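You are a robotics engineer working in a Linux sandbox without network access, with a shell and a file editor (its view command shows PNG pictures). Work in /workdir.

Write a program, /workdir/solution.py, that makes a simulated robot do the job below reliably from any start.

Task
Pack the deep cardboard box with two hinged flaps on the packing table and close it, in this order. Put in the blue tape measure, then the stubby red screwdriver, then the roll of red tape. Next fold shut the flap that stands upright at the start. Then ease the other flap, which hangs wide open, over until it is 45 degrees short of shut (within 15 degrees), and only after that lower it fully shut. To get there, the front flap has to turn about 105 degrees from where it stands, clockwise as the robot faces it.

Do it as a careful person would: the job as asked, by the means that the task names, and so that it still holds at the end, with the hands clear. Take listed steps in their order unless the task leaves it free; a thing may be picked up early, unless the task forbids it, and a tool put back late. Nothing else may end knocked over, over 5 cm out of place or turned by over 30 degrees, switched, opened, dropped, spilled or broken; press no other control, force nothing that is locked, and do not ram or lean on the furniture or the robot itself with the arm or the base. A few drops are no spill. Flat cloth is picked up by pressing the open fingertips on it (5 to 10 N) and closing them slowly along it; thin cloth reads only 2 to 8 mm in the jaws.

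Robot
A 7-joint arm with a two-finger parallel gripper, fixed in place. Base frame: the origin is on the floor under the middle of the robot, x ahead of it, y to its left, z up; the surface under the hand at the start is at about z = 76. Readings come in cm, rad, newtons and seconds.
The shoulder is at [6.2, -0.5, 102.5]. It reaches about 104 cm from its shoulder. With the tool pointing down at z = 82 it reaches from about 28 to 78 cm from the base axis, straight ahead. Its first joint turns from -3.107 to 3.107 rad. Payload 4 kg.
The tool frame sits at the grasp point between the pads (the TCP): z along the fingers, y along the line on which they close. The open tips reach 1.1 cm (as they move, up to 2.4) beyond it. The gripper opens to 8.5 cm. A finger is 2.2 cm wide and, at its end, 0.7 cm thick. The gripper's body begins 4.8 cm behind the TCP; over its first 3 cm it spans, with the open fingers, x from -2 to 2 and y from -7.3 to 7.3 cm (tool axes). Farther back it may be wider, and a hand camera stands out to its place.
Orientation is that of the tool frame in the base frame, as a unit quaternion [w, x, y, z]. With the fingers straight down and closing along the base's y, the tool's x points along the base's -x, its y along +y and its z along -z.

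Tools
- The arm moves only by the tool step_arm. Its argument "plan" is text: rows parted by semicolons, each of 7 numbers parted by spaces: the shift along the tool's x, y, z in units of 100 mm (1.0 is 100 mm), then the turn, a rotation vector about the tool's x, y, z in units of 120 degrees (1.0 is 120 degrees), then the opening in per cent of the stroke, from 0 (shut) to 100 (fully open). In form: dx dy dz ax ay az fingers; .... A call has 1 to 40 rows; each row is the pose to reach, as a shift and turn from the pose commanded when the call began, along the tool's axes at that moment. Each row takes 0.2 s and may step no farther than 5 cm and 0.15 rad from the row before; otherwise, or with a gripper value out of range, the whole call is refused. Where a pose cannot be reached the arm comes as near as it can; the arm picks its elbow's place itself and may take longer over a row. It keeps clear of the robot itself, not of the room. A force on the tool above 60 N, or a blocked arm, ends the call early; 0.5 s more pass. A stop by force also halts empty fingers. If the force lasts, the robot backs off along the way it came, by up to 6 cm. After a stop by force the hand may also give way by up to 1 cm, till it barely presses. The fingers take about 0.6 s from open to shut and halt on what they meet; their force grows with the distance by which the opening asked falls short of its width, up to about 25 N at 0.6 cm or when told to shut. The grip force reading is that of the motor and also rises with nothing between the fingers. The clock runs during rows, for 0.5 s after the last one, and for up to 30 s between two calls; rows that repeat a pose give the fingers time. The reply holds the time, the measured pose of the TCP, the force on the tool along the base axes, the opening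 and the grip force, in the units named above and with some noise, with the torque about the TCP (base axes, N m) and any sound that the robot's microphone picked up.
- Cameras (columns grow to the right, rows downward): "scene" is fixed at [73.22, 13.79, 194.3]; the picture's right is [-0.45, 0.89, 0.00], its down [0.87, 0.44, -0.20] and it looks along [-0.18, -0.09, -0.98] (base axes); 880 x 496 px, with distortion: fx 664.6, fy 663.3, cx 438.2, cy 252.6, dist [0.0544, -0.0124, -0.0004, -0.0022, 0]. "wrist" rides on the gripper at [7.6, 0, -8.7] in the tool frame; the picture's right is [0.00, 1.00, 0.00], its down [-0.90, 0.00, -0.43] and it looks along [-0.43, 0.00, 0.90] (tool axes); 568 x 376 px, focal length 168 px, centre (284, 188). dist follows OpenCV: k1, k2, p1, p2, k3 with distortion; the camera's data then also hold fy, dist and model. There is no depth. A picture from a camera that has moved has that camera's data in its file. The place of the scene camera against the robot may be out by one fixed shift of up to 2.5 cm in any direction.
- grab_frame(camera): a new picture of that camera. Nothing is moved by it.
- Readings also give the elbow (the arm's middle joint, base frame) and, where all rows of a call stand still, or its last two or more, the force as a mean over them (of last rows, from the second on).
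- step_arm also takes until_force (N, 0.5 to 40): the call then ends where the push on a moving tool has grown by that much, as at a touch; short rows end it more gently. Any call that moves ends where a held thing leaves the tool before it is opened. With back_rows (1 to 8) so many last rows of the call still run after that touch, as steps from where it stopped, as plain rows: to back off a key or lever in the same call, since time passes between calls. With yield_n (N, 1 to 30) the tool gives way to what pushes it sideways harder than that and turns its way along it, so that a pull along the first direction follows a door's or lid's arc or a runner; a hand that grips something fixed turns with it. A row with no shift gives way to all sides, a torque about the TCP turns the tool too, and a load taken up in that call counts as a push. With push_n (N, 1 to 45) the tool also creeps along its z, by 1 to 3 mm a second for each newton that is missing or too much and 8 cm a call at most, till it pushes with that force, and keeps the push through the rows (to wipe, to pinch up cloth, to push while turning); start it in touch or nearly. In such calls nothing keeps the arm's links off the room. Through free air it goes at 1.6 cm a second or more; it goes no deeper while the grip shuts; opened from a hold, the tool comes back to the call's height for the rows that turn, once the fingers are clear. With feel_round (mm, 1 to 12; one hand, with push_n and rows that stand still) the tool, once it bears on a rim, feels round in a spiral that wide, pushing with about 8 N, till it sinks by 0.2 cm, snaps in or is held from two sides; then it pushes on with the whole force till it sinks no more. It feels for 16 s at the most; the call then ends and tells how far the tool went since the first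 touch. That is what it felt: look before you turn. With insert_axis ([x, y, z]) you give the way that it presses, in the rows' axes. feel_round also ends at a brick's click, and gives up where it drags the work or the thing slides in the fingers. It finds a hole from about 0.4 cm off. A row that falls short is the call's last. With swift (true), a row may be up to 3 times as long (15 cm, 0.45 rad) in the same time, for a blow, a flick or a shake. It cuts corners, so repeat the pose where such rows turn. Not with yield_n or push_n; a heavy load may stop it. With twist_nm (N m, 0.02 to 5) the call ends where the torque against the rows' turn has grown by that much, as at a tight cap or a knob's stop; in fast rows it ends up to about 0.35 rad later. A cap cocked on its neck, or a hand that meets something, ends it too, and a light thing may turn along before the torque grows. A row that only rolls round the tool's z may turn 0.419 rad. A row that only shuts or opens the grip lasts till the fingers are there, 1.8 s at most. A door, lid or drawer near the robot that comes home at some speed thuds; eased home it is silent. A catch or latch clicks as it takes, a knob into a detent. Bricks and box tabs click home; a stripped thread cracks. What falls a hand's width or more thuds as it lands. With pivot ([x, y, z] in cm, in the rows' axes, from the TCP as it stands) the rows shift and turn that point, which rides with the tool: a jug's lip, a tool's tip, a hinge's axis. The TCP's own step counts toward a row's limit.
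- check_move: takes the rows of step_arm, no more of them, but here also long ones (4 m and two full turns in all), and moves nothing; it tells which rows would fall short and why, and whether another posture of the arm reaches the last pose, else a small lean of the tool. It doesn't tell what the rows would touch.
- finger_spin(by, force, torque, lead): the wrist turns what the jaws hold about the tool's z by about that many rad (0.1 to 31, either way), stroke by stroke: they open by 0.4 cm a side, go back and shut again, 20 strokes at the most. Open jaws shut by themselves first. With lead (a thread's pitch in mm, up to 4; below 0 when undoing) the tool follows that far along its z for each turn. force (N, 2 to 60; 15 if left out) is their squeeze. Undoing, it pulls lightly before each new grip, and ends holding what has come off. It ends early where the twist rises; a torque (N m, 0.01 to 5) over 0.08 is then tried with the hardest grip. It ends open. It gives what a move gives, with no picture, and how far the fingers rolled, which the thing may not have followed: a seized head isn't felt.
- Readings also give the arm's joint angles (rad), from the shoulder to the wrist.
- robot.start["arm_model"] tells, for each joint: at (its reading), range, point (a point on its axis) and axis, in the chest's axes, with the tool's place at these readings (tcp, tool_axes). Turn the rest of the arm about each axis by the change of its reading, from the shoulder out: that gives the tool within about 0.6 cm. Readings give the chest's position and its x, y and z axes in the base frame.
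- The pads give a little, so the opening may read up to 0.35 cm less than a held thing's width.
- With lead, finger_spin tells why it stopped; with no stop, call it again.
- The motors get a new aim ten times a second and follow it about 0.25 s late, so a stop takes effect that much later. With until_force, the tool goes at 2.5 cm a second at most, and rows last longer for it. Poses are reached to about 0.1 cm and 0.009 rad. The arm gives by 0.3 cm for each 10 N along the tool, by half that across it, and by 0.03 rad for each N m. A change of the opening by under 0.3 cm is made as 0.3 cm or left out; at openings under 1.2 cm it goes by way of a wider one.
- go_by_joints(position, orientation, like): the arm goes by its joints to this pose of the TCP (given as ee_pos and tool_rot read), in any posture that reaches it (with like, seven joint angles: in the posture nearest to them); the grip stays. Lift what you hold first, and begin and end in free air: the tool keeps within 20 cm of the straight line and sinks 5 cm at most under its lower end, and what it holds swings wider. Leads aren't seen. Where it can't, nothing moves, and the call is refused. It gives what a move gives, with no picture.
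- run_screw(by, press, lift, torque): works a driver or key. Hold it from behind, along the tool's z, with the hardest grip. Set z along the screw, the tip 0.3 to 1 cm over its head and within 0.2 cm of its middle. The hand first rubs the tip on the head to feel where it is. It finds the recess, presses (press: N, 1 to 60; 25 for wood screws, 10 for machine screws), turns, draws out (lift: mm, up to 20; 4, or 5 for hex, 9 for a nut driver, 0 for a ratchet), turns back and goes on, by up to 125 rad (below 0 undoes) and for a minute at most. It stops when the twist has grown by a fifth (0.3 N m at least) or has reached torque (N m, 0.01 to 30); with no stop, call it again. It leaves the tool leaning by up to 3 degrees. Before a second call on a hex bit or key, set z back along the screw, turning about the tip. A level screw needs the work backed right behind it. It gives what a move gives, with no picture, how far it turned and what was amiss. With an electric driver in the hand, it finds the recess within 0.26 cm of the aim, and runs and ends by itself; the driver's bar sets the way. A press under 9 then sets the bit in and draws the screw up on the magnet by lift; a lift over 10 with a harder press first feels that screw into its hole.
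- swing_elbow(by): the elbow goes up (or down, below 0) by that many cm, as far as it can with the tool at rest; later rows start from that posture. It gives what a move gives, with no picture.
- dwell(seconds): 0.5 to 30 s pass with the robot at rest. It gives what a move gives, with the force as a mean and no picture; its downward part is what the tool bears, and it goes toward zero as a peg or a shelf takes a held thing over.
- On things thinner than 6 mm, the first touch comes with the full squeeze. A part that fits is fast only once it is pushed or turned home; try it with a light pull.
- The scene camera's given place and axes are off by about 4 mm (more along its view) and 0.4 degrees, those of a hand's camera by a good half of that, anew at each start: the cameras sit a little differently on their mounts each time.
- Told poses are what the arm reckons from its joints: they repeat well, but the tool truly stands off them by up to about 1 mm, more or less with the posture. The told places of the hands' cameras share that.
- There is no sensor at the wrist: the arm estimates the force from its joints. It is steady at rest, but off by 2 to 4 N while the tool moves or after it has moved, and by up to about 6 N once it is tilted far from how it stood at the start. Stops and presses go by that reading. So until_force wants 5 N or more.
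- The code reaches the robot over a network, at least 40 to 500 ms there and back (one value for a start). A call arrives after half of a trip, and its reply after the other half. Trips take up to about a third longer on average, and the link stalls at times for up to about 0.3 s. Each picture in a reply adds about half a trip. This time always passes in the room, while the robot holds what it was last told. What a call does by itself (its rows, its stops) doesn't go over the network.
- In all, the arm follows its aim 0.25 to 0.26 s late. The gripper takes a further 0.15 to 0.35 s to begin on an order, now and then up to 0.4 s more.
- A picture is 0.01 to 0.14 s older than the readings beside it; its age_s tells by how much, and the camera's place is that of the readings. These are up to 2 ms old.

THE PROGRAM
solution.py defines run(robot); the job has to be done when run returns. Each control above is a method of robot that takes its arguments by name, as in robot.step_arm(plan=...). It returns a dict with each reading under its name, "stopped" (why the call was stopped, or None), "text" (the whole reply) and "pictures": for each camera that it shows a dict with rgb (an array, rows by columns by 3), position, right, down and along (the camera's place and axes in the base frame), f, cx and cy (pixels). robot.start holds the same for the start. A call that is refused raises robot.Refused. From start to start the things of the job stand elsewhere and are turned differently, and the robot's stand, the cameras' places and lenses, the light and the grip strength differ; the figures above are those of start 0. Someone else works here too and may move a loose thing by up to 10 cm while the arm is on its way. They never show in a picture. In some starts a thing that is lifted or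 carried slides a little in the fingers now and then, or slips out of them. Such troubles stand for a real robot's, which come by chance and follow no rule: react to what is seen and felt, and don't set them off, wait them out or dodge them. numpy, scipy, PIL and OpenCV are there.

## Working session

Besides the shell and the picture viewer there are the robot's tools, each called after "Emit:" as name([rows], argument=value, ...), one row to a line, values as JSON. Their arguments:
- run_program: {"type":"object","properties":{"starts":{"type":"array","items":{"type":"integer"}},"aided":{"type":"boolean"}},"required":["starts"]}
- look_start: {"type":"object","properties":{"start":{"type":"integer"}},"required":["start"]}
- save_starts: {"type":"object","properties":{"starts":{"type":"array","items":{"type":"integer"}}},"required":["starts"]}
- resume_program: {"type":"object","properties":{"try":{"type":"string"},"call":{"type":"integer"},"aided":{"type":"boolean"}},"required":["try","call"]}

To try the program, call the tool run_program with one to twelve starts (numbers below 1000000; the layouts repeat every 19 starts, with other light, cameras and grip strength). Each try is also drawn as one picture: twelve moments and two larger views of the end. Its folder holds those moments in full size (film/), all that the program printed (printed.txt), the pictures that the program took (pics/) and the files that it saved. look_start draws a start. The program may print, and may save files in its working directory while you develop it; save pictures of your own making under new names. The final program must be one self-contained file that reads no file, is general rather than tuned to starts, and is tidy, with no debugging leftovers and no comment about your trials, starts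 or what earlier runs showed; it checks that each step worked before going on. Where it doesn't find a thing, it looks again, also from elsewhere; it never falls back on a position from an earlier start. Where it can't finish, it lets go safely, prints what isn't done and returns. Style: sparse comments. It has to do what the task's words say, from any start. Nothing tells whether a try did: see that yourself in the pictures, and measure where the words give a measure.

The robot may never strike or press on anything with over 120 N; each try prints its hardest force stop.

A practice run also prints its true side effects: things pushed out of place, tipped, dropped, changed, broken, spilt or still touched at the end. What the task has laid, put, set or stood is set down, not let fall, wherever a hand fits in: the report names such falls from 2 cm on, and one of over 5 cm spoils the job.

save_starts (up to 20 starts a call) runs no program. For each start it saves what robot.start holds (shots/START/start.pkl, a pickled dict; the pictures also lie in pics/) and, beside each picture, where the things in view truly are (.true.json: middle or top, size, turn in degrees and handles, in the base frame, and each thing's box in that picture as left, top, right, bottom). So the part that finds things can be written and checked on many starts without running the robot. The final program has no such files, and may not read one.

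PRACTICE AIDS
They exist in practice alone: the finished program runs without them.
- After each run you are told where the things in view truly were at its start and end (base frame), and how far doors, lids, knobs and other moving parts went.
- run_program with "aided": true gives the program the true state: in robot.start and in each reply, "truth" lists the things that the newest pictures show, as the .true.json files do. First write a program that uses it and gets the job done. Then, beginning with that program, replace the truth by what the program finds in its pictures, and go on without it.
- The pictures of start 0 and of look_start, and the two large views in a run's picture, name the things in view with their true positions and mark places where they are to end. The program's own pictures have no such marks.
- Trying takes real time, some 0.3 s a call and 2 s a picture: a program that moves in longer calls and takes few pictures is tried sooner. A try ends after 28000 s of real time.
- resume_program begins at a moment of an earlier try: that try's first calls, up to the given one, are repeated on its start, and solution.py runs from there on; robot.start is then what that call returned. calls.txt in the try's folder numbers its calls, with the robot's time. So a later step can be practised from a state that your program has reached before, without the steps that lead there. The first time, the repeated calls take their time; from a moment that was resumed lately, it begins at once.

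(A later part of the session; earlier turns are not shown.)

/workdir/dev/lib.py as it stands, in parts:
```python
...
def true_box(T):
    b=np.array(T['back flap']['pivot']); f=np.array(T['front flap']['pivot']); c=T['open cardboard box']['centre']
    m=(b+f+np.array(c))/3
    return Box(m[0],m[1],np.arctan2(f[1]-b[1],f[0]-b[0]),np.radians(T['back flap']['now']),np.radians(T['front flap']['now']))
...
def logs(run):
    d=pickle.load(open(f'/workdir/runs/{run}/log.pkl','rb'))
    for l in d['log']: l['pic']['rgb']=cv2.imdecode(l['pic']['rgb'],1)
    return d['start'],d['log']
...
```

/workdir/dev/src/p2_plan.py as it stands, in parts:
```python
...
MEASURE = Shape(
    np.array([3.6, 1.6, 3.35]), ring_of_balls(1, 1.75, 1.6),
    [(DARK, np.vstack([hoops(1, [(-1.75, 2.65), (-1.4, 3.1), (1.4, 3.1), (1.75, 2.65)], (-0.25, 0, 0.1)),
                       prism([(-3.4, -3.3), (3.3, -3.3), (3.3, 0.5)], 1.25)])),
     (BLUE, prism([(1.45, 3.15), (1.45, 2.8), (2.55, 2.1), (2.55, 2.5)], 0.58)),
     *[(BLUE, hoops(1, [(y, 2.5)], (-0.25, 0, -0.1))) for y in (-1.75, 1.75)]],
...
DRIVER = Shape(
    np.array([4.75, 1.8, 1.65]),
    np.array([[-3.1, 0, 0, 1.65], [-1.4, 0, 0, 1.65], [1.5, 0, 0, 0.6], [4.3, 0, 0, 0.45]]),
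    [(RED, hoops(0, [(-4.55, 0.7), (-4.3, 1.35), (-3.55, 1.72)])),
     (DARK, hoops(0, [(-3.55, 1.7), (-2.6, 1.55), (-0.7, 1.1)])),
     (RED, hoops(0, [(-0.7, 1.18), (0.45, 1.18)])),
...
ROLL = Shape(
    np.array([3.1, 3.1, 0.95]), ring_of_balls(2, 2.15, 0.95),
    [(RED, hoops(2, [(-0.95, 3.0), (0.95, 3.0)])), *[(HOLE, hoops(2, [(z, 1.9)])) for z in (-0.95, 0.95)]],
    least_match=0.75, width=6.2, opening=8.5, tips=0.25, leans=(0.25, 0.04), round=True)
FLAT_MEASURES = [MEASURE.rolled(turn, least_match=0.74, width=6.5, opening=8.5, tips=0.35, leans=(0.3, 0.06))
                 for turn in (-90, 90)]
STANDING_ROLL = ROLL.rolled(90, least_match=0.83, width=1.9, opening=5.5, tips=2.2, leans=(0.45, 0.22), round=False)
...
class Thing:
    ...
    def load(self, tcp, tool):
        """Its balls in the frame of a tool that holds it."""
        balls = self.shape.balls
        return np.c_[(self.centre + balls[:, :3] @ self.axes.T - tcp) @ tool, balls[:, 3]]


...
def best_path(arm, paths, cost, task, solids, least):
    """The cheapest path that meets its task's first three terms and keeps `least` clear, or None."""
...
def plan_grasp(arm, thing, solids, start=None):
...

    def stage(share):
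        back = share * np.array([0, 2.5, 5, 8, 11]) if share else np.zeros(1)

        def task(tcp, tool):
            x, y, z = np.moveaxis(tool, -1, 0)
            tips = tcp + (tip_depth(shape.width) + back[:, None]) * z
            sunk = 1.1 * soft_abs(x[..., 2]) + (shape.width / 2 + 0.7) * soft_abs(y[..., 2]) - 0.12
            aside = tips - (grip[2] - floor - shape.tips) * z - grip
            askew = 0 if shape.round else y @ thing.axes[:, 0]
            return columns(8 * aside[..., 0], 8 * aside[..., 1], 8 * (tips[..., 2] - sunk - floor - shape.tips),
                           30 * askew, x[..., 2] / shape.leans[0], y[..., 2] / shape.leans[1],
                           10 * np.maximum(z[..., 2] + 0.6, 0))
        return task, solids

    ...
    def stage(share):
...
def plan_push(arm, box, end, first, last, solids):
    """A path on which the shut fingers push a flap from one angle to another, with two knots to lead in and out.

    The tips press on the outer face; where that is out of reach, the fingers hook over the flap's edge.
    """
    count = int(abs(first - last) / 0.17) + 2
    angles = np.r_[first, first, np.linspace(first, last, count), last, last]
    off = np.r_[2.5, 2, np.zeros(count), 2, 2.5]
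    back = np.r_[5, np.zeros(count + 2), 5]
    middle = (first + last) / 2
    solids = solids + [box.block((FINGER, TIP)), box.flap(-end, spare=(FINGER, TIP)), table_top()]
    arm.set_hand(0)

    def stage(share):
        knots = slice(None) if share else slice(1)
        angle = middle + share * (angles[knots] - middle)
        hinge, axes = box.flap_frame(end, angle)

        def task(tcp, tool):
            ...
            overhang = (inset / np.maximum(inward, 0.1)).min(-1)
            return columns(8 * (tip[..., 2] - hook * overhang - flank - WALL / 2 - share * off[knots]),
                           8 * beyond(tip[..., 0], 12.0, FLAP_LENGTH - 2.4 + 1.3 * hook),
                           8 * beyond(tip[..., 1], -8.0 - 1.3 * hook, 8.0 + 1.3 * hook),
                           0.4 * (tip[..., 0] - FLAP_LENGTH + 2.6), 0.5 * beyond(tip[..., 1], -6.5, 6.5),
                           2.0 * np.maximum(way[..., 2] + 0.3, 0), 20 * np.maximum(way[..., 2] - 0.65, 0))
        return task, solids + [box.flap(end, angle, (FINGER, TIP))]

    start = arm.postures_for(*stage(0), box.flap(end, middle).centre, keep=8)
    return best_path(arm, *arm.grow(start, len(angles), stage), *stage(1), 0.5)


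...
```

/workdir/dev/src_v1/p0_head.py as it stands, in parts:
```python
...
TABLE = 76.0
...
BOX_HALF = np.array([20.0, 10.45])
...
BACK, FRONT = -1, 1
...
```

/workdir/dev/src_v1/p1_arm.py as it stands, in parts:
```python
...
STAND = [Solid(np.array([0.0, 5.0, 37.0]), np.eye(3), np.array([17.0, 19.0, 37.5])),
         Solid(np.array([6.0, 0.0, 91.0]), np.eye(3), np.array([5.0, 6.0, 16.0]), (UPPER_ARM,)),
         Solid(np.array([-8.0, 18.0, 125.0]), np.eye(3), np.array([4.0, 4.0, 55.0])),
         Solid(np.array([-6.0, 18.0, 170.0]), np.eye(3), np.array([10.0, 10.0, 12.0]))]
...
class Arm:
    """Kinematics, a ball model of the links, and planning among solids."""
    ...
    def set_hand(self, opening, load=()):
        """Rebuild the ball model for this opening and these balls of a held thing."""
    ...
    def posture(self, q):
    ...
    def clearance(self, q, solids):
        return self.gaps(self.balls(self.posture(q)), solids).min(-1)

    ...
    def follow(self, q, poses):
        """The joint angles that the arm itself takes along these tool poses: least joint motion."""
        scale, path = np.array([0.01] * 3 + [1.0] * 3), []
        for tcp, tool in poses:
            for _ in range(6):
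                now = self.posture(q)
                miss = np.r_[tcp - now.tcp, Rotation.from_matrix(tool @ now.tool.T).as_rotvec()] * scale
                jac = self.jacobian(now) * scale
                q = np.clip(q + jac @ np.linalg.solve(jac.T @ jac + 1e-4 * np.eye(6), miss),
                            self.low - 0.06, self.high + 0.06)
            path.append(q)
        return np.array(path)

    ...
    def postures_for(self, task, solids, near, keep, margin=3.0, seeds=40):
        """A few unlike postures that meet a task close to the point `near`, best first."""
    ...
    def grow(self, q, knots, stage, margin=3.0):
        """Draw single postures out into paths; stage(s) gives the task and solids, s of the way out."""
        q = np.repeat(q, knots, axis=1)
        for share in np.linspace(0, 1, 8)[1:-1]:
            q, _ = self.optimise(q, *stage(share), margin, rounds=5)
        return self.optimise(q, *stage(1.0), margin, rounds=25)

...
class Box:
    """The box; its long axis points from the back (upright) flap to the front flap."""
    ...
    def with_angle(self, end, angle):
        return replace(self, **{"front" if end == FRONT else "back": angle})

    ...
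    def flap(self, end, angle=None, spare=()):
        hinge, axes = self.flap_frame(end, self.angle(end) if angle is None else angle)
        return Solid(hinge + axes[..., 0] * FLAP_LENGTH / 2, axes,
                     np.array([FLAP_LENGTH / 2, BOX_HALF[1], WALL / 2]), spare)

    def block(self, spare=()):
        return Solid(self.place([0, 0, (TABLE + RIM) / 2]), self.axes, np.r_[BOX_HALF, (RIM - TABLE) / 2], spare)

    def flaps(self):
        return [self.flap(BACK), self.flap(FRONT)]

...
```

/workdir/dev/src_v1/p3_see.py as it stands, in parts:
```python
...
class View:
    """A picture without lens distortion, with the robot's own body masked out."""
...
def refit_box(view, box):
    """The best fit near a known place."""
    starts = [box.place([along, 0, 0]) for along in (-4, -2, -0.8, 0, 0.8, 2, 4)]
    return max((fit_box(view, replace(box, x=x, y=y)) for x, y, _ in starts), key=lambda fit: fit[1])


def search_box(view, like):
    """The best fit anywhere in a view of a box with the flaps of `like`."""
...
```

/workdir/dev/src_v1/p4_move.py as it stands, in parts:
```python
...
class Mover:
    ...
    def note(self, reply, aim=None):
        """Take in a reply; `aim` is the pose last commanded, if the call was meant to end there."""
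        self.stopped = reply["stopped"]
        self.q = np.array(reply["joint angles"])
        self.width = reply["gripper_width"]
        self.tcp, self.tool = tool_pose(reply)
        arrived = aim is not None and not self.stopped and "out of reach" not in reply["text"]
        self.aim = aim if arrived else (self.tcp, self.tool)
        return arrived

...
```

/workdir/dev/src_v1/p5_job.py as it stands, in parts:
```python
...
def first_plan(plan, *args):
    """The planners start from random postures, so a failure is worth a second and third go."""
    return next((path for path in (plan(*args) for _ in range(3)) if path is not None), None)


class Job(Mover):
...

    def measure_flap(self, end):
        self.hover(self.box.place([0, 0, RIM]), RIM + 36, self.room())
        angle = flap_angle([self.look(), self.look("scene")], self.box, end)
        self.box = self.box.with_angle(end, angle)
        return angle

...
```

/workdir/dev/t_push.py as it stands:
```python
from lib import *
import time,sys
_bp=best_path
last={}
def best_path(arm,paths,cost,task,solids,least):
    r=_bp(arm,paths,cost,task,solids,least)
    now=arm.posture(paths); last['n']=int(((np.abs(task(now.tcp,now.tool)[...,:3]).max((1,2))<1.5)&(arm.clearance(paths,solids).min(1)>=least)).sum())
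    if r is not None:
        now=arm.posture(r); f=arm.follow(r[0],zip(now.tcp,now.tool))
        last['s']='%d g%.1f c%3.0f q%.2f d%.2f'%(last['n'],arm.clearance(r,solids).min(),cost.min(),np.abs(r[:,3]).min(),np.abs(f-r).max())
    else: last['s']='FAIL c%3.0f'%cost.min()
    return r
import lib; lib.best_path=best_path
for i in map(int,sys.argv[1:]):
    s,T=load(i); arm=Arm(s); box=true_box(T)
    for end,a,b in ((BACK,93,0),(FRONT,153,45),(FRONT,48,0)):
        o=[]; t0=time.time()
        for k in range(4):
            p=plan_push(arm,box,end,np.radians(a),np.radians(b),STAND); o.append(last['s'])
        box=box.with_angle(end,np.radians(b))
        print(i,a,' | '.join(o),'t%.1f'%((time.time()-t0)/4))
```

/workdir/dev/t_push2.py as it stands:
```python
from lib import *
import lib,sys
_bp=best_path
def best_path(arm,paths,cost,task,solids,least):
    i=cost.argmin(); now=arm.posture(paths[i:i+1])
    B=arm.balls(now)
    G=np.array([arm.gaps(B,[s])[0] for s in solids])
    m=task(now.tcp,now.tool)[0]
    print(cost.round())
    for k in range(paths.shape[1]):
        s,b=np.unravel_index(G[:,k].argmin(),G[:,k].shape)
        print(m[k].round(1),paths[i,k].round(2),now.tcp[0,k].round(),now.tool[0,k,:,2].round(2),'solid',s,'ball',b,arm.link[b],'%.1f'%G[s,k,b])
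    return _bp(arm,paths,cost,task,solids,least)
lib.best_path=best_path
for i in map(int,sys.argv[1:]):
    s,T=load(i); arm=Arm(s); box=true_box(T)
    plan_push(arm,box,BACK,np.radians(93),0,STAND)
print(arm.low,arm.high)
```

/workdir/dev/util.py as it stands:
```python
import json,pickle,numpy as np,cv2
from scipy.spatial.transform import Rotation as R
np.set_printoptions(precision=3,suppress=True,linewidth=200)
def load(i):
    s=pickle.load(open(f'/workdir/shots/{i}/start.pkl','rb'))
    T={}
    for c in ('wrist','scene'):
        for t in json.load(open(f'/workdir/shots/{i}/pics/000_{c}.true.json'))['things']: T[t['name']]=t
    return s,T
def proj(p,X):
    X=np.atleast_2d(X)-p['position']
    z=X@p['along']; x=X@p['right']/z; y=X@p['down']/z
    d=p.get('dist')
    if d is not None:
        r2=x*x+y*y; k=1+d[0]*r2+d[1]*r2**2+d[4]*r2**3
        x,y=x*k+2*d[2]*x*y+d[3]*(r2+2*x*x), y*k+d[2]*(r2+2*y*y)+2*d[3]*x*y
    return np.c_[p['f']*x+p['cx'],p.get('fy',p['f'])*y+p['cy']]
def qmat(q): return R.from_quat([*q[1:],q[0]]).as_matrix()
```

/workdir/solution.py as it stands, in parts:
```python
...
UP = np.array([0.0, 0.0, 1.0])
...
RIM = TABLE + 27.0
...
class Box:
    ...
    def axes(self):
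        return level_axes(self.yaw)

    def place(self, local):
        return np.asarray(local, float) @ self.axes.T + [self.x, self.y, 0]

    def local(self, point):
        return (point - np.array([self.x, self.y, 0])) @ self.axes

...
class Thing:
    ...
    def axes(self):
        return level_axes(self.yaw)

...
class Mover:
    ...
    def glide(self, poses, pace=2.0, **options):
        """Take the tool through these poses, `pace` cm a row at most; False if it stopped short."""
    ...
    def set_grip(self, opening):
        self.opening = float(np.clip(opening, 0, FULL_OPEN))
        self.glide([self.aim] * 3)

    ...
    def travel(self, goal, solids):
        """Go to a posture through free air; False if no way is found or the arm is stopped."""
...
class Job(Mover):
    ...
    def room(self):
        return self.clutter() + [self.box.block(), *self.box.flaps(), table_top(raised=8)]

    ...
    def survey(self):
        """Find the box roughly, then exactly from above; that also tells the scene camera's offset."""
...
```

```bash
cd /workdir/dev; export OMP_NUM_THREADS=1; python - <<'E'
s=open('src/p2_plan.py').read()
s=s.replace("    middle = (first + last) / 2\n","")
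s=s.replace('''    def stage(share):
        knots = slice(None) if share else slice(1)
        angle = middle + share * (angles[knots] - middle)''','''    def stage(seed, share):
        knots = slice(None) if share else slice(1)
        angle = seed + share * (angles[knots] - seed)''')
s=s.replace('''    start = arm.postures_for(*stage(0), box.flap(end, middle).centre, keep=8)
    return best_path(arm, *arm.grow(start, len(angles), stage), *stage(1), 0.5)
''','''    grown = [arm.grow(arm.postures_for(*stage(seed, 0), box.flap(end, seed).centre, keep=6),
                      len(angles), partial(stage, seed)) for seed in (first, (first + last) / 2)]
    return best_path(arm, *map(np.concatenate, zip(*grown)), *stage(first, 1), 0.5)
''')
open('src/p2_plan.py','w').write(s)
E
python t_push2.py 13 4;  (python t_push.py 3 4 6   > /tmp/o1 &  python t_push.py 13 14 15 > /tmp/o2; wait); cat /tmp/o1 /tmp/o2
```

```text
[  22. 1096.   22.   23.   21.   21.   39.   52.   54.   41.   44.   46.]
[-0.   0.   0.  -0.   0.   1.1  0. ] [-0.33  1.34 -0.6   0.29 -1.17  1.5  -0.24] [ 83.  11. 118.] [0.23 0.96 0.18] solid 7 ball 64 6 2.7
[ 0.1  0.   0.1 -0.1  0.9  1.1  0. ] [-0.31  1.28 -0.55  0.28 -1.12  1.49 -0.22] [ 83.  12. 119.] [0.24 0.97 0.08] solid 7 ball 64 6 1.6
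[-0.   0.   0.3 -0.1  0.9  1.   0. ] [-0.32  1.25 -0.53  0.28 -1.09  1.55 -0.28] [ 81.  12. 119.] [0.2  0.98 0.02] solid 7 ball 66 6 1.4
[ 0.   0.   0.3 -0.   0.9  0.9  0. ] [-0.33  1.23 -0.52  0.29 -1.08  1.63 -0.34] [ 78.  12. 120.] [ 0.13  0.99 -0.01] solid 7 ball 66 6 1.5
[0.  0.  0.2 0.1 0.8 0.7 0. ] [-0.33  1.2  -0.51  0.29 -1.05  1.71 -0.36] [ 75.  12. 120.] [ 0.06  1.   -0.06] solid 7 ball 66 6 1.5
[0.  0.  0.2 0.1 0.8 0.5 0. ] [-0.32  1.16 -0.47  0.29 -0.99  1.78 -0.33] [ 73.  12. 119.] [-0.    0.99 -0.17] solid 7 ball 66 6 1.6
[0.  0.  0.1 0.1 0.8 0.2 0. ] [-0.31  1.1  -0.43  0.31 -0.92  1.85 -0.28] [ 70.  13. 118.] [-0.05  0.95 -0.3 ] solid 7 ball 66 6 1.7
[0.  0.  0.  0.  0.7 0.  0. ] [-0.3   1.03 -0.38  0.38 -0.84  1.87 -0.23] [ 68.  13. 117.] [-0.08  0.9  -0.42] solid 7 ball 66 6 1.9
[ 0.   0.   0.  -0.   0.6  0.   0. ] [-0.26  0.96 -0.32  0.46 -0.75  1.88 -0.19] [ 66.  13. 115.] [-0.11  0.83 -0.55] solid 7 ball 66 6 2.0
[ 0.   0.   0.  -0.   0.4  0.   0. ] [-0.22  0.91 -0.27  0.53 -0.67  1.87 -0.16] [ 65.  14. 113.] [-0.15  0.75 -0.64] solid 7 ball 64 6 2.1
[ 0.   0.   0.  -0.   0.3  0.   0. ] [-0.19  0.89 -0.24  0.59 -0.61  1.86 -0.15] [ 64.  14. 111.] [-0.18  0.7  -0.69] solid 7 ball 64 6 2.1
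[ 0.   0.   0.  -0.   0.3  0.   0. ] [-0.17  0.91 -0.23  0.63 -0.59  1.86 -0.16] [ 63.  14. 108.] [-0.23  0.67 -0.7 ] solid 7 ball 65 6 2.1
[ 0.   0.   0.  -0.   0.3  0.   0. ] [-0.17  0.94 -0.22  0.66 -0.58  1.85 -0.15] [ 63.  14. 106.] [-0.26  0.67 -0.69] solid 7 ball 65 6 2.0
[ 0.  0.  0. -0.  0.  0.  0.] [-0.19  0.95 -0.26  0.65 -0.64  1.85 -0.14] [ 63.  15. 108.] [-0.26  0.73 -0.63] solid 7 ball 65 6 3.1
[0. 0. 0. 0. 0. 0. 0.] [-0.2   0.92 -0.29  0.61 -0.68  1.85 -0.13] [ 63.  16. 111.] [-0.21  0.77 -0.61] solid 7 ball 65 6 6.4
[ 9. 10. 10. 10. 10. 10. 44. 51. 50. 52. 44. 10.]
[-0.   0.   0.  -0.   0.   0.6  0. ] [ 0.67  1.36  0.58  0.3   1.28  1.34 -0.62] [ 86.  19. 117.] [ 0.67 -0.7   0.26] solid 7 ball 66 6 3.9
[ 0.   0.   0.  -0.  -0.7  0.6  0. ] [ 0.65  1.34  0.58  0.29  1.28  1.31 -0.62] [ 87.  18. 119.] [ 0.67 -0.7   0.25] solid 7 ball 64 6 2.0
[ 0.   0.  -0.2 -0.1 -0.8  0.5  0. ] [ 0.65  1.29  0.53  0.29  1.22  1.37 -0.66] [ 86.  17. 119.] [ 0.64 -0.75  0.15] solid 7 ball 66 6 1.6
[ 0.   0.  -0.1 -0.  -0.8  0.4  0. ] [ 0.65  1.26  0.5   0.29  1.17  1.43 -0.7 ] [ 84.  15. 119.] [ 0.6  -0.8   0.09] solid 7 ball 66 6 1.7
[ 0.   0.  -0.1  0.  -0.8  0.3  0. ] [ 0.64  1.22  0.47  0.29  1.13  1.5  -0.73] [ 82.  13. 119.] [ 0.55 -0.84  0.01] solid 7 ball 66 6 1.8
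[ 0.   0.  -0.   0.  -0.8  0.1  0. ] [ 0.63  1.18  0.43  0.3   1.07  1.56 -0.75] [ 80.  11. 119.] [ 0.5  -0.86 -0.09] solid 7 ball 66 6 2.0
[ 0.   0.   0.   0.  -0.7  0.   0. ] [ 0.6   1.14  0.39  0.3   1.01  1.62 -0.77] [ 79.  10. 118.] [ 0.45 -0.87 -0.21] solid 7 ball 66 6 2.1
[ 0.   0.   0.   0.  -0.6  0.   0. ] [ 0.56  1.09  0.33  0.3   0.93  1.67 -0.78] [ 77.   8. 117.] [ 0.4  -0.85 -0.35] solid 7 ball 64 6 2.1
[ 0.   0.   0.   0.  -0.3  0.   0. ] [ 0.51  1.05  0.26  0.3   0.85  1.7  -0.79] [ 77.   6. 115.] [ 0.35 -0.8  -0.48] solid 7 ball 64 6 2.1
[ 0.   0.   0.   0.  -0.1  0.   0. ] [ 0.46  1.03  0.21  0.3   0.78  1.73 -0.81] [ 76.   4. 113.] [ 0.29 -0.76 -0.58] solid 7 ball 66 6 2.4
[ 0.  0.  0. -0. -0.  0.  0.] [ 0.42  1.03  0.18  0.31  0.73  1.75 -0.82] [ 75.   3. 111.] [ 0.24 -0.72 -0.65] solid 7 ball 49 6 2.5
[ 0.  0.  0. -0. -0.  0.  0.] [ 0.38  1.04  0.14  0.31  0.68  1.77 -0.83] [ 75.   3. 109.] [ 0.19 -0.68 -0.7 ] solid 7 ball 49 6 2.4
[ 0.  0.  0. -0. -0.  0.  0.] [ 0.36  1.06  0.12  0.32  0.65  1.77 -0.83] [ 75.   2. 106.] [ 0.15 -0.66 -0.74] solid 7 ball 49 6 2.1
[ 0.  0.  0. -0.  0.  0.  0.] [ 0.41  1.07  0.18  0.33  0.72  1.77 -0.81] [ 74.   2. 108.] [ 0.18 -0.74 -0.65] solid 7 ball 49 6 3.6
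[0. 0. 0. 0. 0. 0. 0.] [ 0.45  1.05  0.21  0.32  0.77  1.75 -0.81] [ 75.   4. 111.] [ 0.25 -0.77 -0.59] solid 7 ball 49 6 6.8
[-2.984 -2.129 -2.984  0.105 -2.984 -1.972 -2.984] [2.984 2.129 2.984 2.461 2.984 1.972 2.984]
3 93 12 g2.1 c  2 q0.30 d0.00 | 12 g2.1 c  2 q0.30 d0.00 | 12 g2.1 c  2 q0.30 d0.00 | 12 g2.1 c  2 q0.30 d0.00 t1.0
3 153 12 g2.5 c  1 q1.16 d0.00 | 12 g2.4 c  1 q1.31 d0.00 | 12 g2.3 c  1 q1.21 d0.00 | 12 g2.5 c  1 q0.94 d0.00 t1.2
3 48 12 g2.6 c  0 q1.34 d0.00 | 12 g2.6 c  0 q1.44 d0.00 | 12 g2.6 c  0 q1.23 d0.00 | 12 g2.6 c  0 q1.39 d0.00 t0.7
4 93 8 g1.6 c  9 q0.29 d0.00 | 9 g1.6 c  9 q0.29 d0.00 | 10 g1.6 c  9 q0.29 d0.00 | 9 g1.6 c  9 q0.29 d0.00 t0.9
4 153 12 g2.5 c  1 q1.18 d0.00 | 12 g2.5 c  1 q1.15 d0.00 | 12 g2.5 c  1 q1.23 d0.00 | 12 g2.4 c  1 q1.20 d0.00 t1.1
4 48 12 g2.7 c  0 q1.22 d0.00 | 12 g2.7 c  0 q0.80 d0.00 | 12 g2.8 c  0 q1.26 d0.00 | 12 g2.6 c  0 q1.41 d0.00 t0.7
6 93 12 g2.4 c  0 q1.62 d0.00 | 12 g2.2 c  0 q1.53 d0.01 | 12 g2.4 c  0 q1.63 d0.00 | 12 g2.2 c  0 q1.62 d0.01 t0.9
6 153 11 g1.7 c 12 q0.29 d0.01 | 12 g1.7 c 12 q0.29 d0.00 | 12 g1.8 c 12 q0.28 d0.01 | 11 g1.7 c 12 q0.29 d0.01 t1.0
6 48 12 g2.6 c  0 q0.49 d0.00 | 12 g2.6 c  0 q0.56 d0.00 | 12 g2.5 c  0 q0.49 d0.00 | 12 g2.3 c  0 q0.93 d0.00 t0.7
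13 93 9 g1.4 c 21 q0.28 d0.01 | 10 g1.4 c 21 q0.28 d0.01 | 10 g1.4 c 20 q0.28 d0.01 | 10 g1.4 c 21 q0.28 d0.01 t1.0
13 153 6 g1.3 c  9 q2.08 d0.01 | 6 g1.7 c  4 q1.55 d0.01 | 6 g1.7 c  4 q1.53 d0.01 | 6 g1.7 c  4 q1.59 d0.00 t1.1
13 48 12 g2.8 c  0 q0.87 d0.00 | 12 g2.7 c  0 q0.80 d0.00 | 12 g2.8 c  0 q0.90 d0.00 | 12 g2.8 c  0 q0.89 d0.00 t0.7
14 93 11 g1.4 c 24 q0.27 d0.00 | 10 g1.4 c 25 q0.28 d0.01 | 8 g1.4 c 25 q0.27 d0.00 | 11 g1.4 c 25 q0.28 d0.01 t0.9
14 153 11 g2.5 c  1 q1.93 d0.00 | 11 g2.2 c  1 q1.66 d0.00 | 10 g2.3 c  1 q1.85 d0.00 | 10 g2.5 c  1 q1.99 d0.00 t1.0
14 48 12 g2.7 c  0 q0.80 d0.00 | 12 g2.7 c  0 q0.84 d0.00 | 12 g2.9 c  0 q0.75 d0.00 | 12 g2.8 c  0 q0.87 d0.00 t0.7
15 93 12 g2.4 c  0 q0.56 d0.00 | 12 g2.5 c  0 q0.40 d0.00 | 12 g2.5 c  0 q0.30 d0.00 | 12 g2.3 c  0 q0.33 d0.00 t0.9
15 153 12 g2.1 c  4 q0.30 d0.00 | 12 g2.1 c  4 q0.30 d0.00 | 12 g2.0 c  4 q0.30 d0.00 | 12 g2.0 c  4 q0.30 d0.00 t1.0
15 48 12 g2.6 c  0 q0.32 d0.00 | 12 g2.4 c  0 q0.39 d0.00 | 12 g2.3 c  0 q0.52 d0.00 | 12 g2.5 c  0 q0.30 d0.00 t0.7
```

```bash
cd /workdir/dev; export OMP_NUM_THREADS=1; cat > t_sweep.py <<'E'
from lib import *
import lib,sys
_bp=best_path
last={}
def best_path(arm,paths,cost,task,solids,least):
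    r=_bp(arm,paths,cost,task,solids,least)
    last['s']='  X ' if r is None else '%4.1f'%arm.clearance(r,solids).min()
    return r
lib.best_path=best_path
s,T=load(0); arm=Arm(s)
for d in map(int,sys.argv[1:]):
    o=[]
    for rel in range(0,181,30):
        box=Box(6.2+d,0,np.radians(rel)); w=''
        for end,a,b in ((BACK,93,0),(FRONT,153,45),(FRONT,48,0)):
            plan_push(arm,box,end,np.radians(a),np.radians(b),STAND); w+=last['s']
            box=box.with_angle(end,np.radians(b))
        o.append(w)
    print(d,' |'.join(o))
E
(python t_sweep.py 38 46 54   > /tmp/o1 &  python t_sweep.py 62 70 78 84 > /tmp/o2; wait); cat /tmp/o1 /tmp/o2
```

```text
38  2.5 0.9 2.6 | 2.4 1.9 2.5 | 2.5 2.4 2.7 | 2.3 2.4 2.7 | 2.2 2.0 2.6 | 2.0 0.9 2.7 |  X  1.4 2.7
46  2.4 0.7 2.6 | 2.4 1.8 2.6 | 2.5 2.4 2.6 | 2.4 2.4 2.6 | 2.2 2.4 2.5 | 1.9 1.9 2.7 | 1.2 2.2 2.8
54  2.5  X  2.4 | 2.5 1.2 2.5 | 2.2 2.2 2.5 | 2.2 2.4 2.7 | 2.2 2.5 2.6 | 1.5 2.3 2.7 | 0.6 2.3 2.7
62  2.6  X  2.1 | 2.5 0.9 2.2 | 2.4 2.0 2.3 | 2.3 2.3 2.7 | 2.1 2.5 2.6 | 1.4 2.4 2.6 | 0.6 2.3 2.9
70  2.5  X  1.7 | 2.4 0.5 1.9 | 2.5 2.0 2.3 | 2.4 2.4 2.7 | 2.0 2.5 2.6 | 0.7 2.4 2.7 |  X  2.3 3.3
78  2.6  X  1.6 | 2.5  X  1.5 | 2.3 1.5 1.8 | 2.2 2.3 2.6 | 1.8 2.4 2.6 |  X  2.3 2.7 |  X  2.3 3.5
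84  2.4  X  1.5 | 2.4  X  1.4 | 2.5 1.2 2.0 | 2.3 2.3 2.4 | 1.5 2.5 2.7 |  X  2.5 2.7 |  X  2.4 3.4
```

```bash
cd /workdir/dev; export OMP_NUM_THREADS=1; cat > t_wall.py <<'E'
from lib import *
import lib,sys
rng=np.random.default_rng(int(sys.argv[1]))
shapes=dict(M=MEASURE,F=FLAT_MEASURES[0],D=DRIVER,R=ROLL,S=STANDING_ROLL)
s,T=load(0); arm=Arm(s); box=Box(72,0,np.pi/2)
for n in sys.argv[2]:
    sh=shapes[n]
    for gap in (0.05,1,2,3.5,5):
        o=[]
        for rel in (0,20,40,60,75,90,-90,-60,-30):
            yaw=np.radians(rel)+np.pi/2   # 0 = parallel to the wall
            th=Thing(sh,np.array([50,rng.uniform(-12,12),TABLE+sh.half[2]]),yaw)
            B=th.load(np.zeros(3),np.eye(3)); dx=box.x-BOX_HALF[1]-gap-(B[:,0]+B[:,3]).max()
            th=replace(th,centre=th.centre+[dx,0,0])
            solids=STAND+[box.block()]+box.flaps()
            p=first_plan(plan_grasp,arm,th,solids)
            if p is None: o.append('     X     '); continue
            t=arm.posture(p[0]).tool
            o.append('%3.1f %3.0f %3.0f'%(arm.clearance(p,solids).min(),np.degrees(np.arcsin(t[2,0])),np.degrees(np.arcsin(t[2,1]))))
            if sh.round: break
        print(n,'%.1f'%gap,'|'.join(o))
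E
(python t_wall.py 0 MFR   > /tmp/o1 &  python t_wall.py 1 DS > /tmp/o2; wait); cat /tmp/o1 /tmp/o2
```

```text
M 0.1      X     |     X     |0.4  22 -42|0.8 -34   7|1.5 -23   1|2.1 -22   0|2.1 -22   2|0.8 -35  -6|0.3   8  53
M 1.0 0.4  -6  57|0.7  19 -45|0.8  30 -22|1.5 -24   4|2.0 -17   3|2.2 -18   1|2.1 -18  -1|1.5 -23  -5|0.7  20  37
M 2.0 0.8  -3 -43|1.0  17 -31|1.4 -26  13|1.8 -15   3|2.1 -13   1|2.2 -13   1|2.2 -13   1|1.8 -15  -2|1.2 -23 -23
M 3.5 1.6  -2  27|1.5  17 -17|1.7 -15   5|2.3  -7   1|2.3  -6   1|2.4  -6  -0|2.4  -6   0|2.3  -6  -1|1.5 -19 -10
M 5.0 1.8   0 -16|1.9  10  -8|2.3  -5   1|2.6   0  -0|2.6  -0  -0|2.6   0  -0|2.7  -0   0|2.6  -0   0|2.1  -9  -4
F 0.1      X     |     X     |     X     |0.3 -39   1|1.1 -25   0|1.9 -23   0|1.9 -23  -0|0.3 -39  -1|     X     
F 1.0      X     |     X     |0.4  54  -2|1.1 -28   1|1.9 -19   0|2.0 -18  -0|1.9 -18   0|1.1 -28  -1|     X     
F 2.0      X     |     X     |1.0  40  -2|1.5 -18   1|2.0 -14   0|2.1 -13  -0|2.1 -14  -0|1.5 -18  -1|0.7  54   3
F 3.5 0.6  -0 -13|0.8  39  -4|1.3 -19   1|2.1  -7   0|2.2  -7   0|2.3  -7  -0|2.3  -7  -0|2.1  -7  -0|1.0  29   2
F 5.0 1.2   0  -5|1.3  15  -2|1.9  -5   0|2.6   1  -0|2.6  -0  -0|2.6   0   0|2.6   0  -0|2.6   1   0|1.6 -10  -1
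R 0.1 1.9 -23  -0
R 1.0 1.9 -18  -0
R 2.0 2.0 -14  -0
R 3.5 2.1  -7   0
R 5.0 2.6   0  -0
D 0.1      X     |     X     |     X     |     X     |0.5 -30   2|1.3 -27   2|2.4  -5   0|2.2  -9  -1|     X     
D 1.0      X     |     X     |     X     |0.6 -34   3|1.4 -23   1|2.0 -22  -1|2.6  -1   0|2.3  -4  -0|1.0  40  12
D 2.0      X     |0.5  21 -30|0.7  43  -8|1.4 -23   2|1.9 -18   1|2.1 -18   0|3.0   2  -0|2.6   0   0|1.2  29   7
D 3.5 1.1  -1 -25|1.0  27 -15|1.4  25  -4|2.0 -11   1|2.1 -10   1|2.2 -11   0|4.5   2   0|3.8   2   0|1.8 -13  -3
D 5.0 1.4  -0 -14|1.5  17  -7|2.0 -10   2|2.3  -3   0|2.3  -4   0|2.4  -4   0|5.9   2   0|5.3   2   0|2.3  -2  -0
S 0.1      X     |     X     |     X     |0.6 -37  10|1.2 -25   2|2.0 -23   1|2.0 -23   1|0.5 -40  -5|     X     
S 1.0      X     |0.4  -5  52|0.6  29 -26|1.3 -27   4|2.0 -19   2|2.1 -19   2|2.1 -19  -1|1.3 -27  -4|0.5 -16 -42
S 2.0 0.5  -6  50|0.8  19 -36|1.3  29 -14|1.8 -17   3|2.1 -14   1|2.2 -14   0|2.2 -14  -0|1.8 -17  -3|1.0 -27 -25
S 3.5 1.3  -2  32|1.4  17 -20|1.7 -17   7|2.2  -8   2|2.2  -8   1|2.4  -8  -0|2.4  -8   0|2.2  -8  -2|1.5  21  12
S 5.0 1.7  -0 -19|1.8  12 -10|2.2  -7   3|2.5  -1  -0|2.5  -1   1|2.6  -1   0|2.6  -1  -0|2.5  -1  -0|2.0 -11  -6
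```

```bash
cd /workdir/dev; cat src/p*.py > ../solution.py; cat >> ../solution.py <<'E'

def run(robot):
    job=Job(robot); job.survey(); b=job.box
    job.set_grip(0)
    goal=b.place([0,0,RIM+6])
    def task(tcp,tool): return np.concatenate([4*(tcp-goal),20*(tool[...,2]+UP),10*(tool[...,1]@b.axes[:,1])[...,None]],-1)
    q=job.arm.postures_for(task,job.room(),goal,keep=1)[0,0]
    print(job.travel(q,job.room()))
    t=job.aim[1]
    job.glide([(b.place([0,5,RIM+.5]),t)])
    for y in (8,9,9.4,9.8,10.2,10.6,11.0):
        job.glide([(b.place([0,y,RIM+.5]),t)],.3,until_force=12)
        r=robot.dwell(seconds=.5); print(y,b.local(job.tcp).round(2),r['wrist_force'],job.stopped)
        if job.stopped: break
    job.glide([(b.place([0,4,RIM+.5]),t),(b.place([0,4,RIM+12]),t)])
E
```

```text
(no output)
```

Emit:
run_program(starts=[5], aided=true)

```text
start 5: the program ran to its end; ended at 53 s after 25 calls; force stops 0; side effects: none; picture: runs/012_start5/film.png
truly, at the start (base frame, cm): tape measure middle [78.7, 20.8, 79.3], turned 178.0 degrees; open cardboard box middle [70.0, -7.4, 89.5], turned 3.0 degrees; stubby screwdriver middle [47.8, 10.3, 77.6], turned 33.0 degrees; insulating tape middle [33.7, 4.8, 76.9], turned -143.0 degrees; back flap middle [69.0, 12.3, 112.6], turned to 90.0 degrees (shut 0.0, open 170.0); front flap middle [71.4, -35.6, 107.9], turned to 150.3 degrees (shut 0.0, open 170.0)
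truly, at the end (base frame, cm): tape measure middle [78.7, 20.8, 79.3], turned 178.0 degrees; open cardboard box middle [70.0, -7.4, 89.5], turned 3.0 degrees; stubby screwdriver middle [47.8, 10.3, 77.6], turned 33.0 degrees; insulating tape middle [33.7, 4.8, 76.9], turned -143.0 degrees; back flap middle [69.0, 12.3, 112.6], turned to 90.0 degrees (shut 0.0, open 170.0); front flap middle [71.4, -35.6, 107.9], turned to 150.3 degrees (shut 0.0, open 170.0)
truly, parts that move: back flap turns from 0 (shut) to 170 (open) degrees: 90 at the start, 90 to 90 on the way, 90 at the end; front flap turns from 0 (shut) to 170 (open) degrees: 150.3 at the start, 150.3 to 150.3 on the way, 150.3 at the end
True
8 [-3.0000e-02  2.6800e+00  1.0581e+02] [0.8, 0.8, 0.2] None
9 [-8.0000e-02  3.0600e+00  1.0551e+02] [1.3, 1.4, 0.4] None
9.4 [ -0.12   3.37 105.23] [-0.1, 0.7, -0.5] None
9.8 [ -0.12   3.55 105.12] [0.1, 0.5, 0.6] None
10.2 [ -0.13   3.75 104.9 ] [0.8, -0.2, -1.3] None
10.6 [ -0.14   3.95 104.8 ] [1.5, 0.7, -0.5] None
11.0 [ -0.15   4.14 104.67] [0.8, 1.7, -0.3] None
```

```bash
cd /workdir/dev; cat src/p*.py > ../solution.py; cat >> ../solution.py <<'E'

def run(robot):
    job=Job(robot); job.survey(); b=job.box
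    job.set_grip(0)
    goal=b.place([0,-5,RIM+6])
    def task(tcp,tool): return np.concatenate([4*(tcp-goal),20*(tool[...,2]+UP),10*(tool[...,1]@b.axes[:,1])[...,None]],-1)
    q=job.arm.postures_for(task,job.room(),goal,keep=1)[0,0]
    print(job.travel(q,job.room()))
    t=job.aim[1]
    job.glide([(b.place([0,-6,RIM+.5]),t)])
    for y in (8,9,9.4,9.8,10.2,10.6,11.0):
        job.glide([(b.place([0,-y,RIM+.5]),t)],.3,until_force=12)
        r=robot.dwell(seconds=.5); print(y,b.local(job.tcp).round(2),r['wrist_force'],job.stopped)
        if job.stopped: break
    job.glide([(b.place([0,-4,RIM+.5]),t),(b.place([0,-4,RIM+12]),t)])
E
```

```text
(no output)
```

Emit:
run_program(starts=[5], aided=true)

```text
start 5: the program ran to its end; ended at 61 s after 28 calls; force stops 0; side effects: none; picture: runs/013_start5/film.png
truly, at the start (base frame, cm): tape measure middle [78.7, 20.8, 79.3], turned 178.0 degrees; open cardboard box middle [70.0, -7.4, 89.5], turned 3.0 degrees; stubby screwdriver middle [47.8, 10.3, 77.6], turned 33.0 degrees; insulating tape middle [33.7, 4.8, 76.9], turned -143.0 degrees; back flap middle [69.0, 12.3, 112.6], turned to 90.0 degrees (shut 0.0, open 170.0); front flap middle [71.4, -35.6, 107.9], turned to 150.3 degrees (shut 0.0, open 170.0)
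truly, at the end (base frame, cm): tape measure middle [78.7, 20.8, 79.3], turned 178.0 degrees; open cardboard box middle [68.6, -7.3, 89.5], turned 4.0 degrees; stubby screwdriver middle [47.8, 10.3, 77.6], turned 33.0 degrees; insulating tape middle [33.7, 4.8, 76.9], turned -143.0 degrees; back flap middle [67.0, 12.5, 112.6], turned to 90.0 degrees (shut 0.0, open 170.0); front flap middle [70.7, -35.4, 107.9], turned to 150.6 degrees (shut 0.0, open 170.0)
truly, parts that move: back flap turns from 0 (shut) to 170 (open) degrees: 90 at the start, 90 to 90 on the way, 90 at the end; front flap turns from 0 (shut) to 170 (open) degrees: 150.3 at the start, 150.3 to 150.6 on the way, 150.6 at the end
True
8 [-1.0000e-02 -8.0500e+00  1.0352e+02] [2.3, -1.2, -0.6] None
9 [ 3.0000e-02 -8.9500e+00  1.0351e+02] [1.3, -0.2, -1.0] None
9.4 [ 3.0000e-02 -9.3500e+00  1.0348e+02] [3.1, -1.3, -0.3] None
9.8 [  0.    -9.79 103.51] [3.6, 0.8, 1.2] None
10.2 [ -0.   -10.13 103.51] [1.8, -0.6, 1.3] None
10.6 [ 3.0000e-02 -1.0590e+01  1.0352e+02] [1.1, 0.6, 0.8] None
11.0 [ 2.0000e-02 -1.1010e+01  1.0352e+02] [0.9, -0.4, 1.7] None
```

```bash
cd /workdir/dev; export OMP_NUM_THREADS=1; cat > t_chk.py <<'E'
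from lib import *
import sys,time
rng=np.random.default_rng(0)
for run in sys.argv[1:]:
    st,L=logs(run); arm=Arm(st)
    for l in L:
        if l['tag'].startswith('pack') or l['tag']=='measure_flap' and l['cam']=='wrist':
            q=np.array(l['state']['joint angles']); arm.set_hand(l['state']['gripper_width'])
            v=View(l['pic'],arm,q,.3); box=true_box(l['truth'])
            t0=time.time(); b,s=search_box(v,box); t1=time.time()-t0
            o='%s %-16s s%.2f err %s %.1f t%.1f'%(run[4:],l['tag'],s,box.local(np.array([b.x,b.y,0]))[:2].round(1),np.degrees(np.angle(np.exp(1j*(b.yaw-box.yaw)))),t1)
            for d in ([6,0],[0,3],[-3,-3]):
                p=box.place([*d,0]); w=replace(box,x=p[0],y=p[1]); b,s=refit_box(v,w)
                o+=' | %.2f moved %.1f'%(s,np.hypot(b.x-w.x,b.y-w.y))
            print(o)
E
(python t_chk.py 010_start0 010_start5 010_start6 011_start2 011_start3  > /tmp/o1 &  python t_chk.py 011_start4 011_start7 011_start8 011_start9 011_start10 > /tmp/o2; wait); cat /tmp/o1 /tmp/o2
```

```text
start0 pack:measure     s0.49 err [-0.3  0.1] 0.1 t1.8 | 0.30 moved 4.3 | 0.29 moved 4.6 | 0.38 moved 1.9
start0 pack:screwdriver s0.56 err [0.4 0.2] -0.3 t1.8 | 0.50 moved 5.1 | 0.30 moved 2.0 | 0.50 moved 5.0
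start0 pack:tape        s0.48 err [-0.1  0.3] -0.0 t1.9 | 0.40 moved 5.7 | 0.34 moved 4.2 | 0.42 moved 3.5
start0 measure_flap     s0.57 err [ 0.2 -0.3] 0.3 t2.0 | 0.57 moved 5.8 | 0.57 moved 3.3 | 0.57 moved 4.2
start0 measure_flap     s0.51 err [-0.1 -0.3] 0.4 t2.1 | 0.51 moved 6.1 | 0.51 moved 3.3 | 0.51 moved 4.0
start0 measure_flap     s0.52 err [ 0.  -0.3] 0.2 t2.1 | 0.51 moved 6.0 | 0.34 moved 2.2 | 0.51 moved 4.1
start5 pack:measure     s0.49 err [ 0.2 -0.2] -0.1 t1.9 | 0.48 moved 6.1 | 0.42 moved 2.4 | 0.16 moved 3.4
start5 pack:screwdriver s0.55 err [0.1 0.1] 0.1 t2.0 | 0.55 moved 5.9 | 0.55 moved 2.9 | 0.25 moved 3.4
start5 pack:tape        s0.49 err [0.5 0.1] -0.1 t2.0 | 0.49 moved 5.5 | 0.36 moved 1.9 | 0.36 moved 3.6
start5 measure_flap     s0.61 err [0.1 0.4] -0.2 t2.1 | 0.61 moved 6.0 | 0.61 moved 2.6 | 0.61 moved 4.6
start5 measure_flap     s0.58 err [0.  0.6] 0.5 t2.2 | 0.58 moved 6.1 | 0.58 moved 2.5 | 0.58 moved 4.5
start5 measure_flap     s0.60 err [-0.1  0.3] 179.5 t2.0 | 0.60 moved 6.1 | 0.60 moved 2.7 | 0.60 moved 4.4
start6 pack:measure     s0.53 err [0.5 0.2] -0.5 t2.0 | 0.53 moved 5.6 | 0.53 moved 2.8 | 0.49 moved 4.4
start6 pack:screwdriver s0.51 err [0.4 0.1] -0.3 t2.0 | 0.47 moved 3.6 | 0.51 moved 2.9 | 0.30 moved 2.9
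start6 pack:tape        s0.51 err [0.4 0.3] -0.6 t2.0 | 0.50 moved 5.6 | 0.40 moved 2.0 | 0.29 moved 1.1
start6 measure_flap     s0.59 err [ 0.  -0.3] 0.0 t2.1 | 0.59 moved 6.0 | 0.59 moved 3.2 | 0.59 moved 4.1
start6 measure_flap     s0.57 err [ 0.2 -0.2] 0.9 t2.1 | 0.57 moved 6.0 | 0.57 moved 3.2 | 0.57 moved 4.3
start6 measure_flap     s0.53 err [ 0.  -0.3] 179.9 t2.1 | 0.53 moved 6.0 | 0.53 moved 3.3 | 0.53 moved 4.0
start2 pack:measure     s0.51 err [-0.   0.3] 0.1 t1.9 | 0.46 moved 4.3 | 0.24 moved 6.6 | 0.38 moved 3.9
start2 pack:screwdriver s0.48 err [1.  0.1] -0.2 t2.0 | 0.45 moved 4.3 | 0.30 moved 2.4 | 0.20 moved 0.3
start2 pack:tape        s0.49 err [-0.4  0.2] -0.2 t1.9 | 0.46 moved 5.5 | 0.24 moved 0.6 | 0.13 moved 5.0
start2 measure_flap     s0.58 err [ 9.6 10.1] 90.0 t2.1 | 0.57 moved 5.8 | 0.57 moved 3.2 | 0.57 moved 4.3
start2 measure_flap     s0.49 err [ 0.1 -0.4] -0.3 t2.1 | 0.48 moved 5.9 | 0.48 moved 3.4 | 0.49 moved 4.1
start2 measure_flap     s0.50 err [ 0.  -0.1] 0.0 t2.1 | 0.50 moved 6.0 | 0.50 moved 3.1 | 0.50 moved 4.2
start3 pack:measure     s0.52 err [ 0.7 -0.2] 0.4 t1.9 | 0.52 moved 5.4 | 0.45 moved 3.2 | 0.52 moved 4.5
start3 pack:screwdriver s0.54 err [ 0.3 -0.2] 0.0 t1.9 | 0.49 moved 4.4 | 0.37 moved 4.6 | 0.34 moved 2.4
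start3 pack:tape        s0.48 err [ 0.  -0.1] -0.2 t1.9 | 0.39 moved 4.7 | 0.41 moved 2.7 | 0.40 moved 3.8
start3 measure_flap     s0.52 err [0.3 0.2] -0.1 t2.0 | 0.52 moved 5.7 | 0.52 moved 2.8 | 0.52 moved 4.6
start3 measure_flap     s0.56 err [0.1 0.3] 0.2 t2.0 | 0.56 moved 5.9 | 0.57 moved 2.6 | 0.57 moved 4.5
start3 measure_flap     s0.49 err [0.1 0.4] -179.8 t2.0 | 0.49 moved 6.0 | 0.49 moved 2.7 | 0.49 moved 4.5
start4 pack:measure     s0.49 err [ 0.2 -0.3] 0.5 t1.9 | 0.48 moved 5.8 | 0.39 moved 4.0 | 0.30 moved 0.9
start4 pack:screwdriver s0.57 err [-0.4 -0.1] 0.3 t1.9 | 0.38 moved 4.4 | 0.25 moved 2.5 | 0.44 moved 1.3
start4 pack:tape        s0.44 err [-0.1 -0.1] 0.0 t1.8 | 0.26 moved 3.9 | 0.35 moved 2.6 | 0.33 moved 1.4
start4 measure_flap     s0.56 err [0.1 0. ] 0.0 t2.0 | 0.56 moved 5.8 | 0.56 moved 3.0 | 0.19 moved 3.3
start4 measure_flap     s0.47 err [-0.1 -0. ] 0.1 t2.1 | 0.33 moved 4.9 | 0.47 moved 3.0 | 0.47 moved 4.2
start4 measure_flap     s0.55 err [-0.2 -0. ] 0.6 t2.2 | 0.55 moved 6.2 | 0.55 moved 3.0 | 0.55 moved 4.1
start4 measure_flap     s0.48 err [-0.3  0. ] 0.6 t2.0 | 0.48 moved 6.2 | 0.48 moved 3.0 | 0.25 moved 2.9
start7 pack:measure     s0.46 err [ 0.5 -0.3] 0.2 t1.9 | 0.34 moved 3.7 | 0.10 moved 1.2 | 0.29 moved 1.2
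start7 pack:screwdriver s0.47 err [ 0.2 -0.2] -0.0 t1.8 | 0.46 moved 3.9 | 0.14 moved 1.5 | 0.29 moved 2.2
start7 pack:tape        s0.45 err [-0.2 -0.1] -0.0 t1.8 | 0.39 moved 4.8 | 0.40 moved 3.1 | 0.31 moved 1.7
start7 measure_flap     s0.59 err [0.2 0.2] -0.1 t2.1 | 0.59 moved 5.7 | 0.59 moved 2.8 | 0.59 moved 4.6
start7 measure_flap     s0.61 err [-0.1  0.3] -0.4 t2.1 | 0.60 moved 6.1 | 0.60 moved 2.5 | 0.61 moved 4.5
start7 measure_flap     s0.59 err [-0.1  0.4] 179.9 t2.1 | 0.59 moved 6.1 | 0.59 moved 2.6 | 0.59 moved 4.4
start8 pack:measure     s0.45 err [-0.3  0.2] 0.2 t1.9 | 0.44 moved 6.2 | 0.19 moved 5.9 | 0.32 moved 1.0
start8 pack:screwdriver s0.45 err [ 0.8 -0. ] 0.1 t1.9 | 0.45 moved 5.1 | 0.45 moved 3.1 | 0.32 moved 3.7
start8 pack:tape        s0.42 err [0.2 0.2] -179.7 t1.8 | 0.36 moved 3.2 | 0.23 moved 1.5 | 0.37 moved 3.3
start8 measure_flap     s0.54 err [-0.2 -0.2] -0.7 t2.1 | 0.54 moved 6.2 | 0.52 moved 3.3 | 0.52 moved 4.0
start8 measure_flap     s0.51 err [ 0.2 -0.5] 0.3 t2.1 | 0.51 moved 5.9 | 0.51 moved 3.2 | 0.51 moved 4.0
start8 measure_flap     s0.52 err [-0.2 -0.3] 178.6 t2.2 | 0.51 moved 6.1 | 0.51 moved 3.1 | 0.52 moved 3.9
start9 pack:measure     s0.48 err [-0.5 -0.1] 0.3 t2.0 | 0.47 moved 5.9 | 0.26 moved 5.5 | 0.26 moved 1.1
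start9 pack:screwdriver s0.51 err [ 0.8 -0.2] 0.1 t1.9 | 0.51 moved 5.2 | 0.29 moved 1.1 | 0.33 moved 3.7
start9 pack:tape        s0.56 err [ 0.6 -0. ] -0.3 t1.9 | 0.56 moved 5.3 | 0.56 moved 3.1 | 0.25 moved 2.5
start9 measure_flap     s0.58 err [ 9.7 10.1] 90.3 t2.1 | 0.57 moved 5.7 | 0.57 moved 3.3 | 0.57 moved 4.3
start9 measure_flap     s0.57 err [ 0.2 -0.3] 0.8 t2.1 | 0.57 moved 5.9 | 0.57 moved 3.3 | 0.57 moved 3.9
start9 measure_flap     s0.54 err [ 0.2 -0.3] 0.3 t2.1 | 0.54 moved 5.8 | 0.54 moved 3.3 | 0.54 moved 4.1
start10 pack:measure     s0.48 err [0.4 0.1] -0.5 t1.8 | 0.34 moved 4.1 | 0.30 moved 1.0 | 0.44 moved 5.0
start10 pack:screwdriver s0.49 err [2.4 0.2] -0.4 t1.8 | 0.49 moved 3.1 | 0.33 moved 2.8 | 0.47 moved 4.9
start10 pack:tape        s0.46 err [-0.1  0.3] -0.4 t1.8 | 0.26 moved 4.2 | 0.45 moved 2.5 | 0.43 moved 4.0
start10 measure_flap     s0.58 err [-0.2  0.2] -0.2 t2.1 | 0.58 moved 6.2 | 0.58 moved 2.9 | 0.58 moved 4.2
start10 measure_flap     s0.58 err [-0.4  0.2] 0.6 t2.1 | 0.57 moved 6.4 | 0.58 moved 3.2 | 0.57 moved 3.9
start10 measure_flap     s0.57 err [-0.4  0.1] -179.7 t2.2 | 0.57 moved 6.4 | 0.57 moved 2.9 | 0.57 moved 4.0
```

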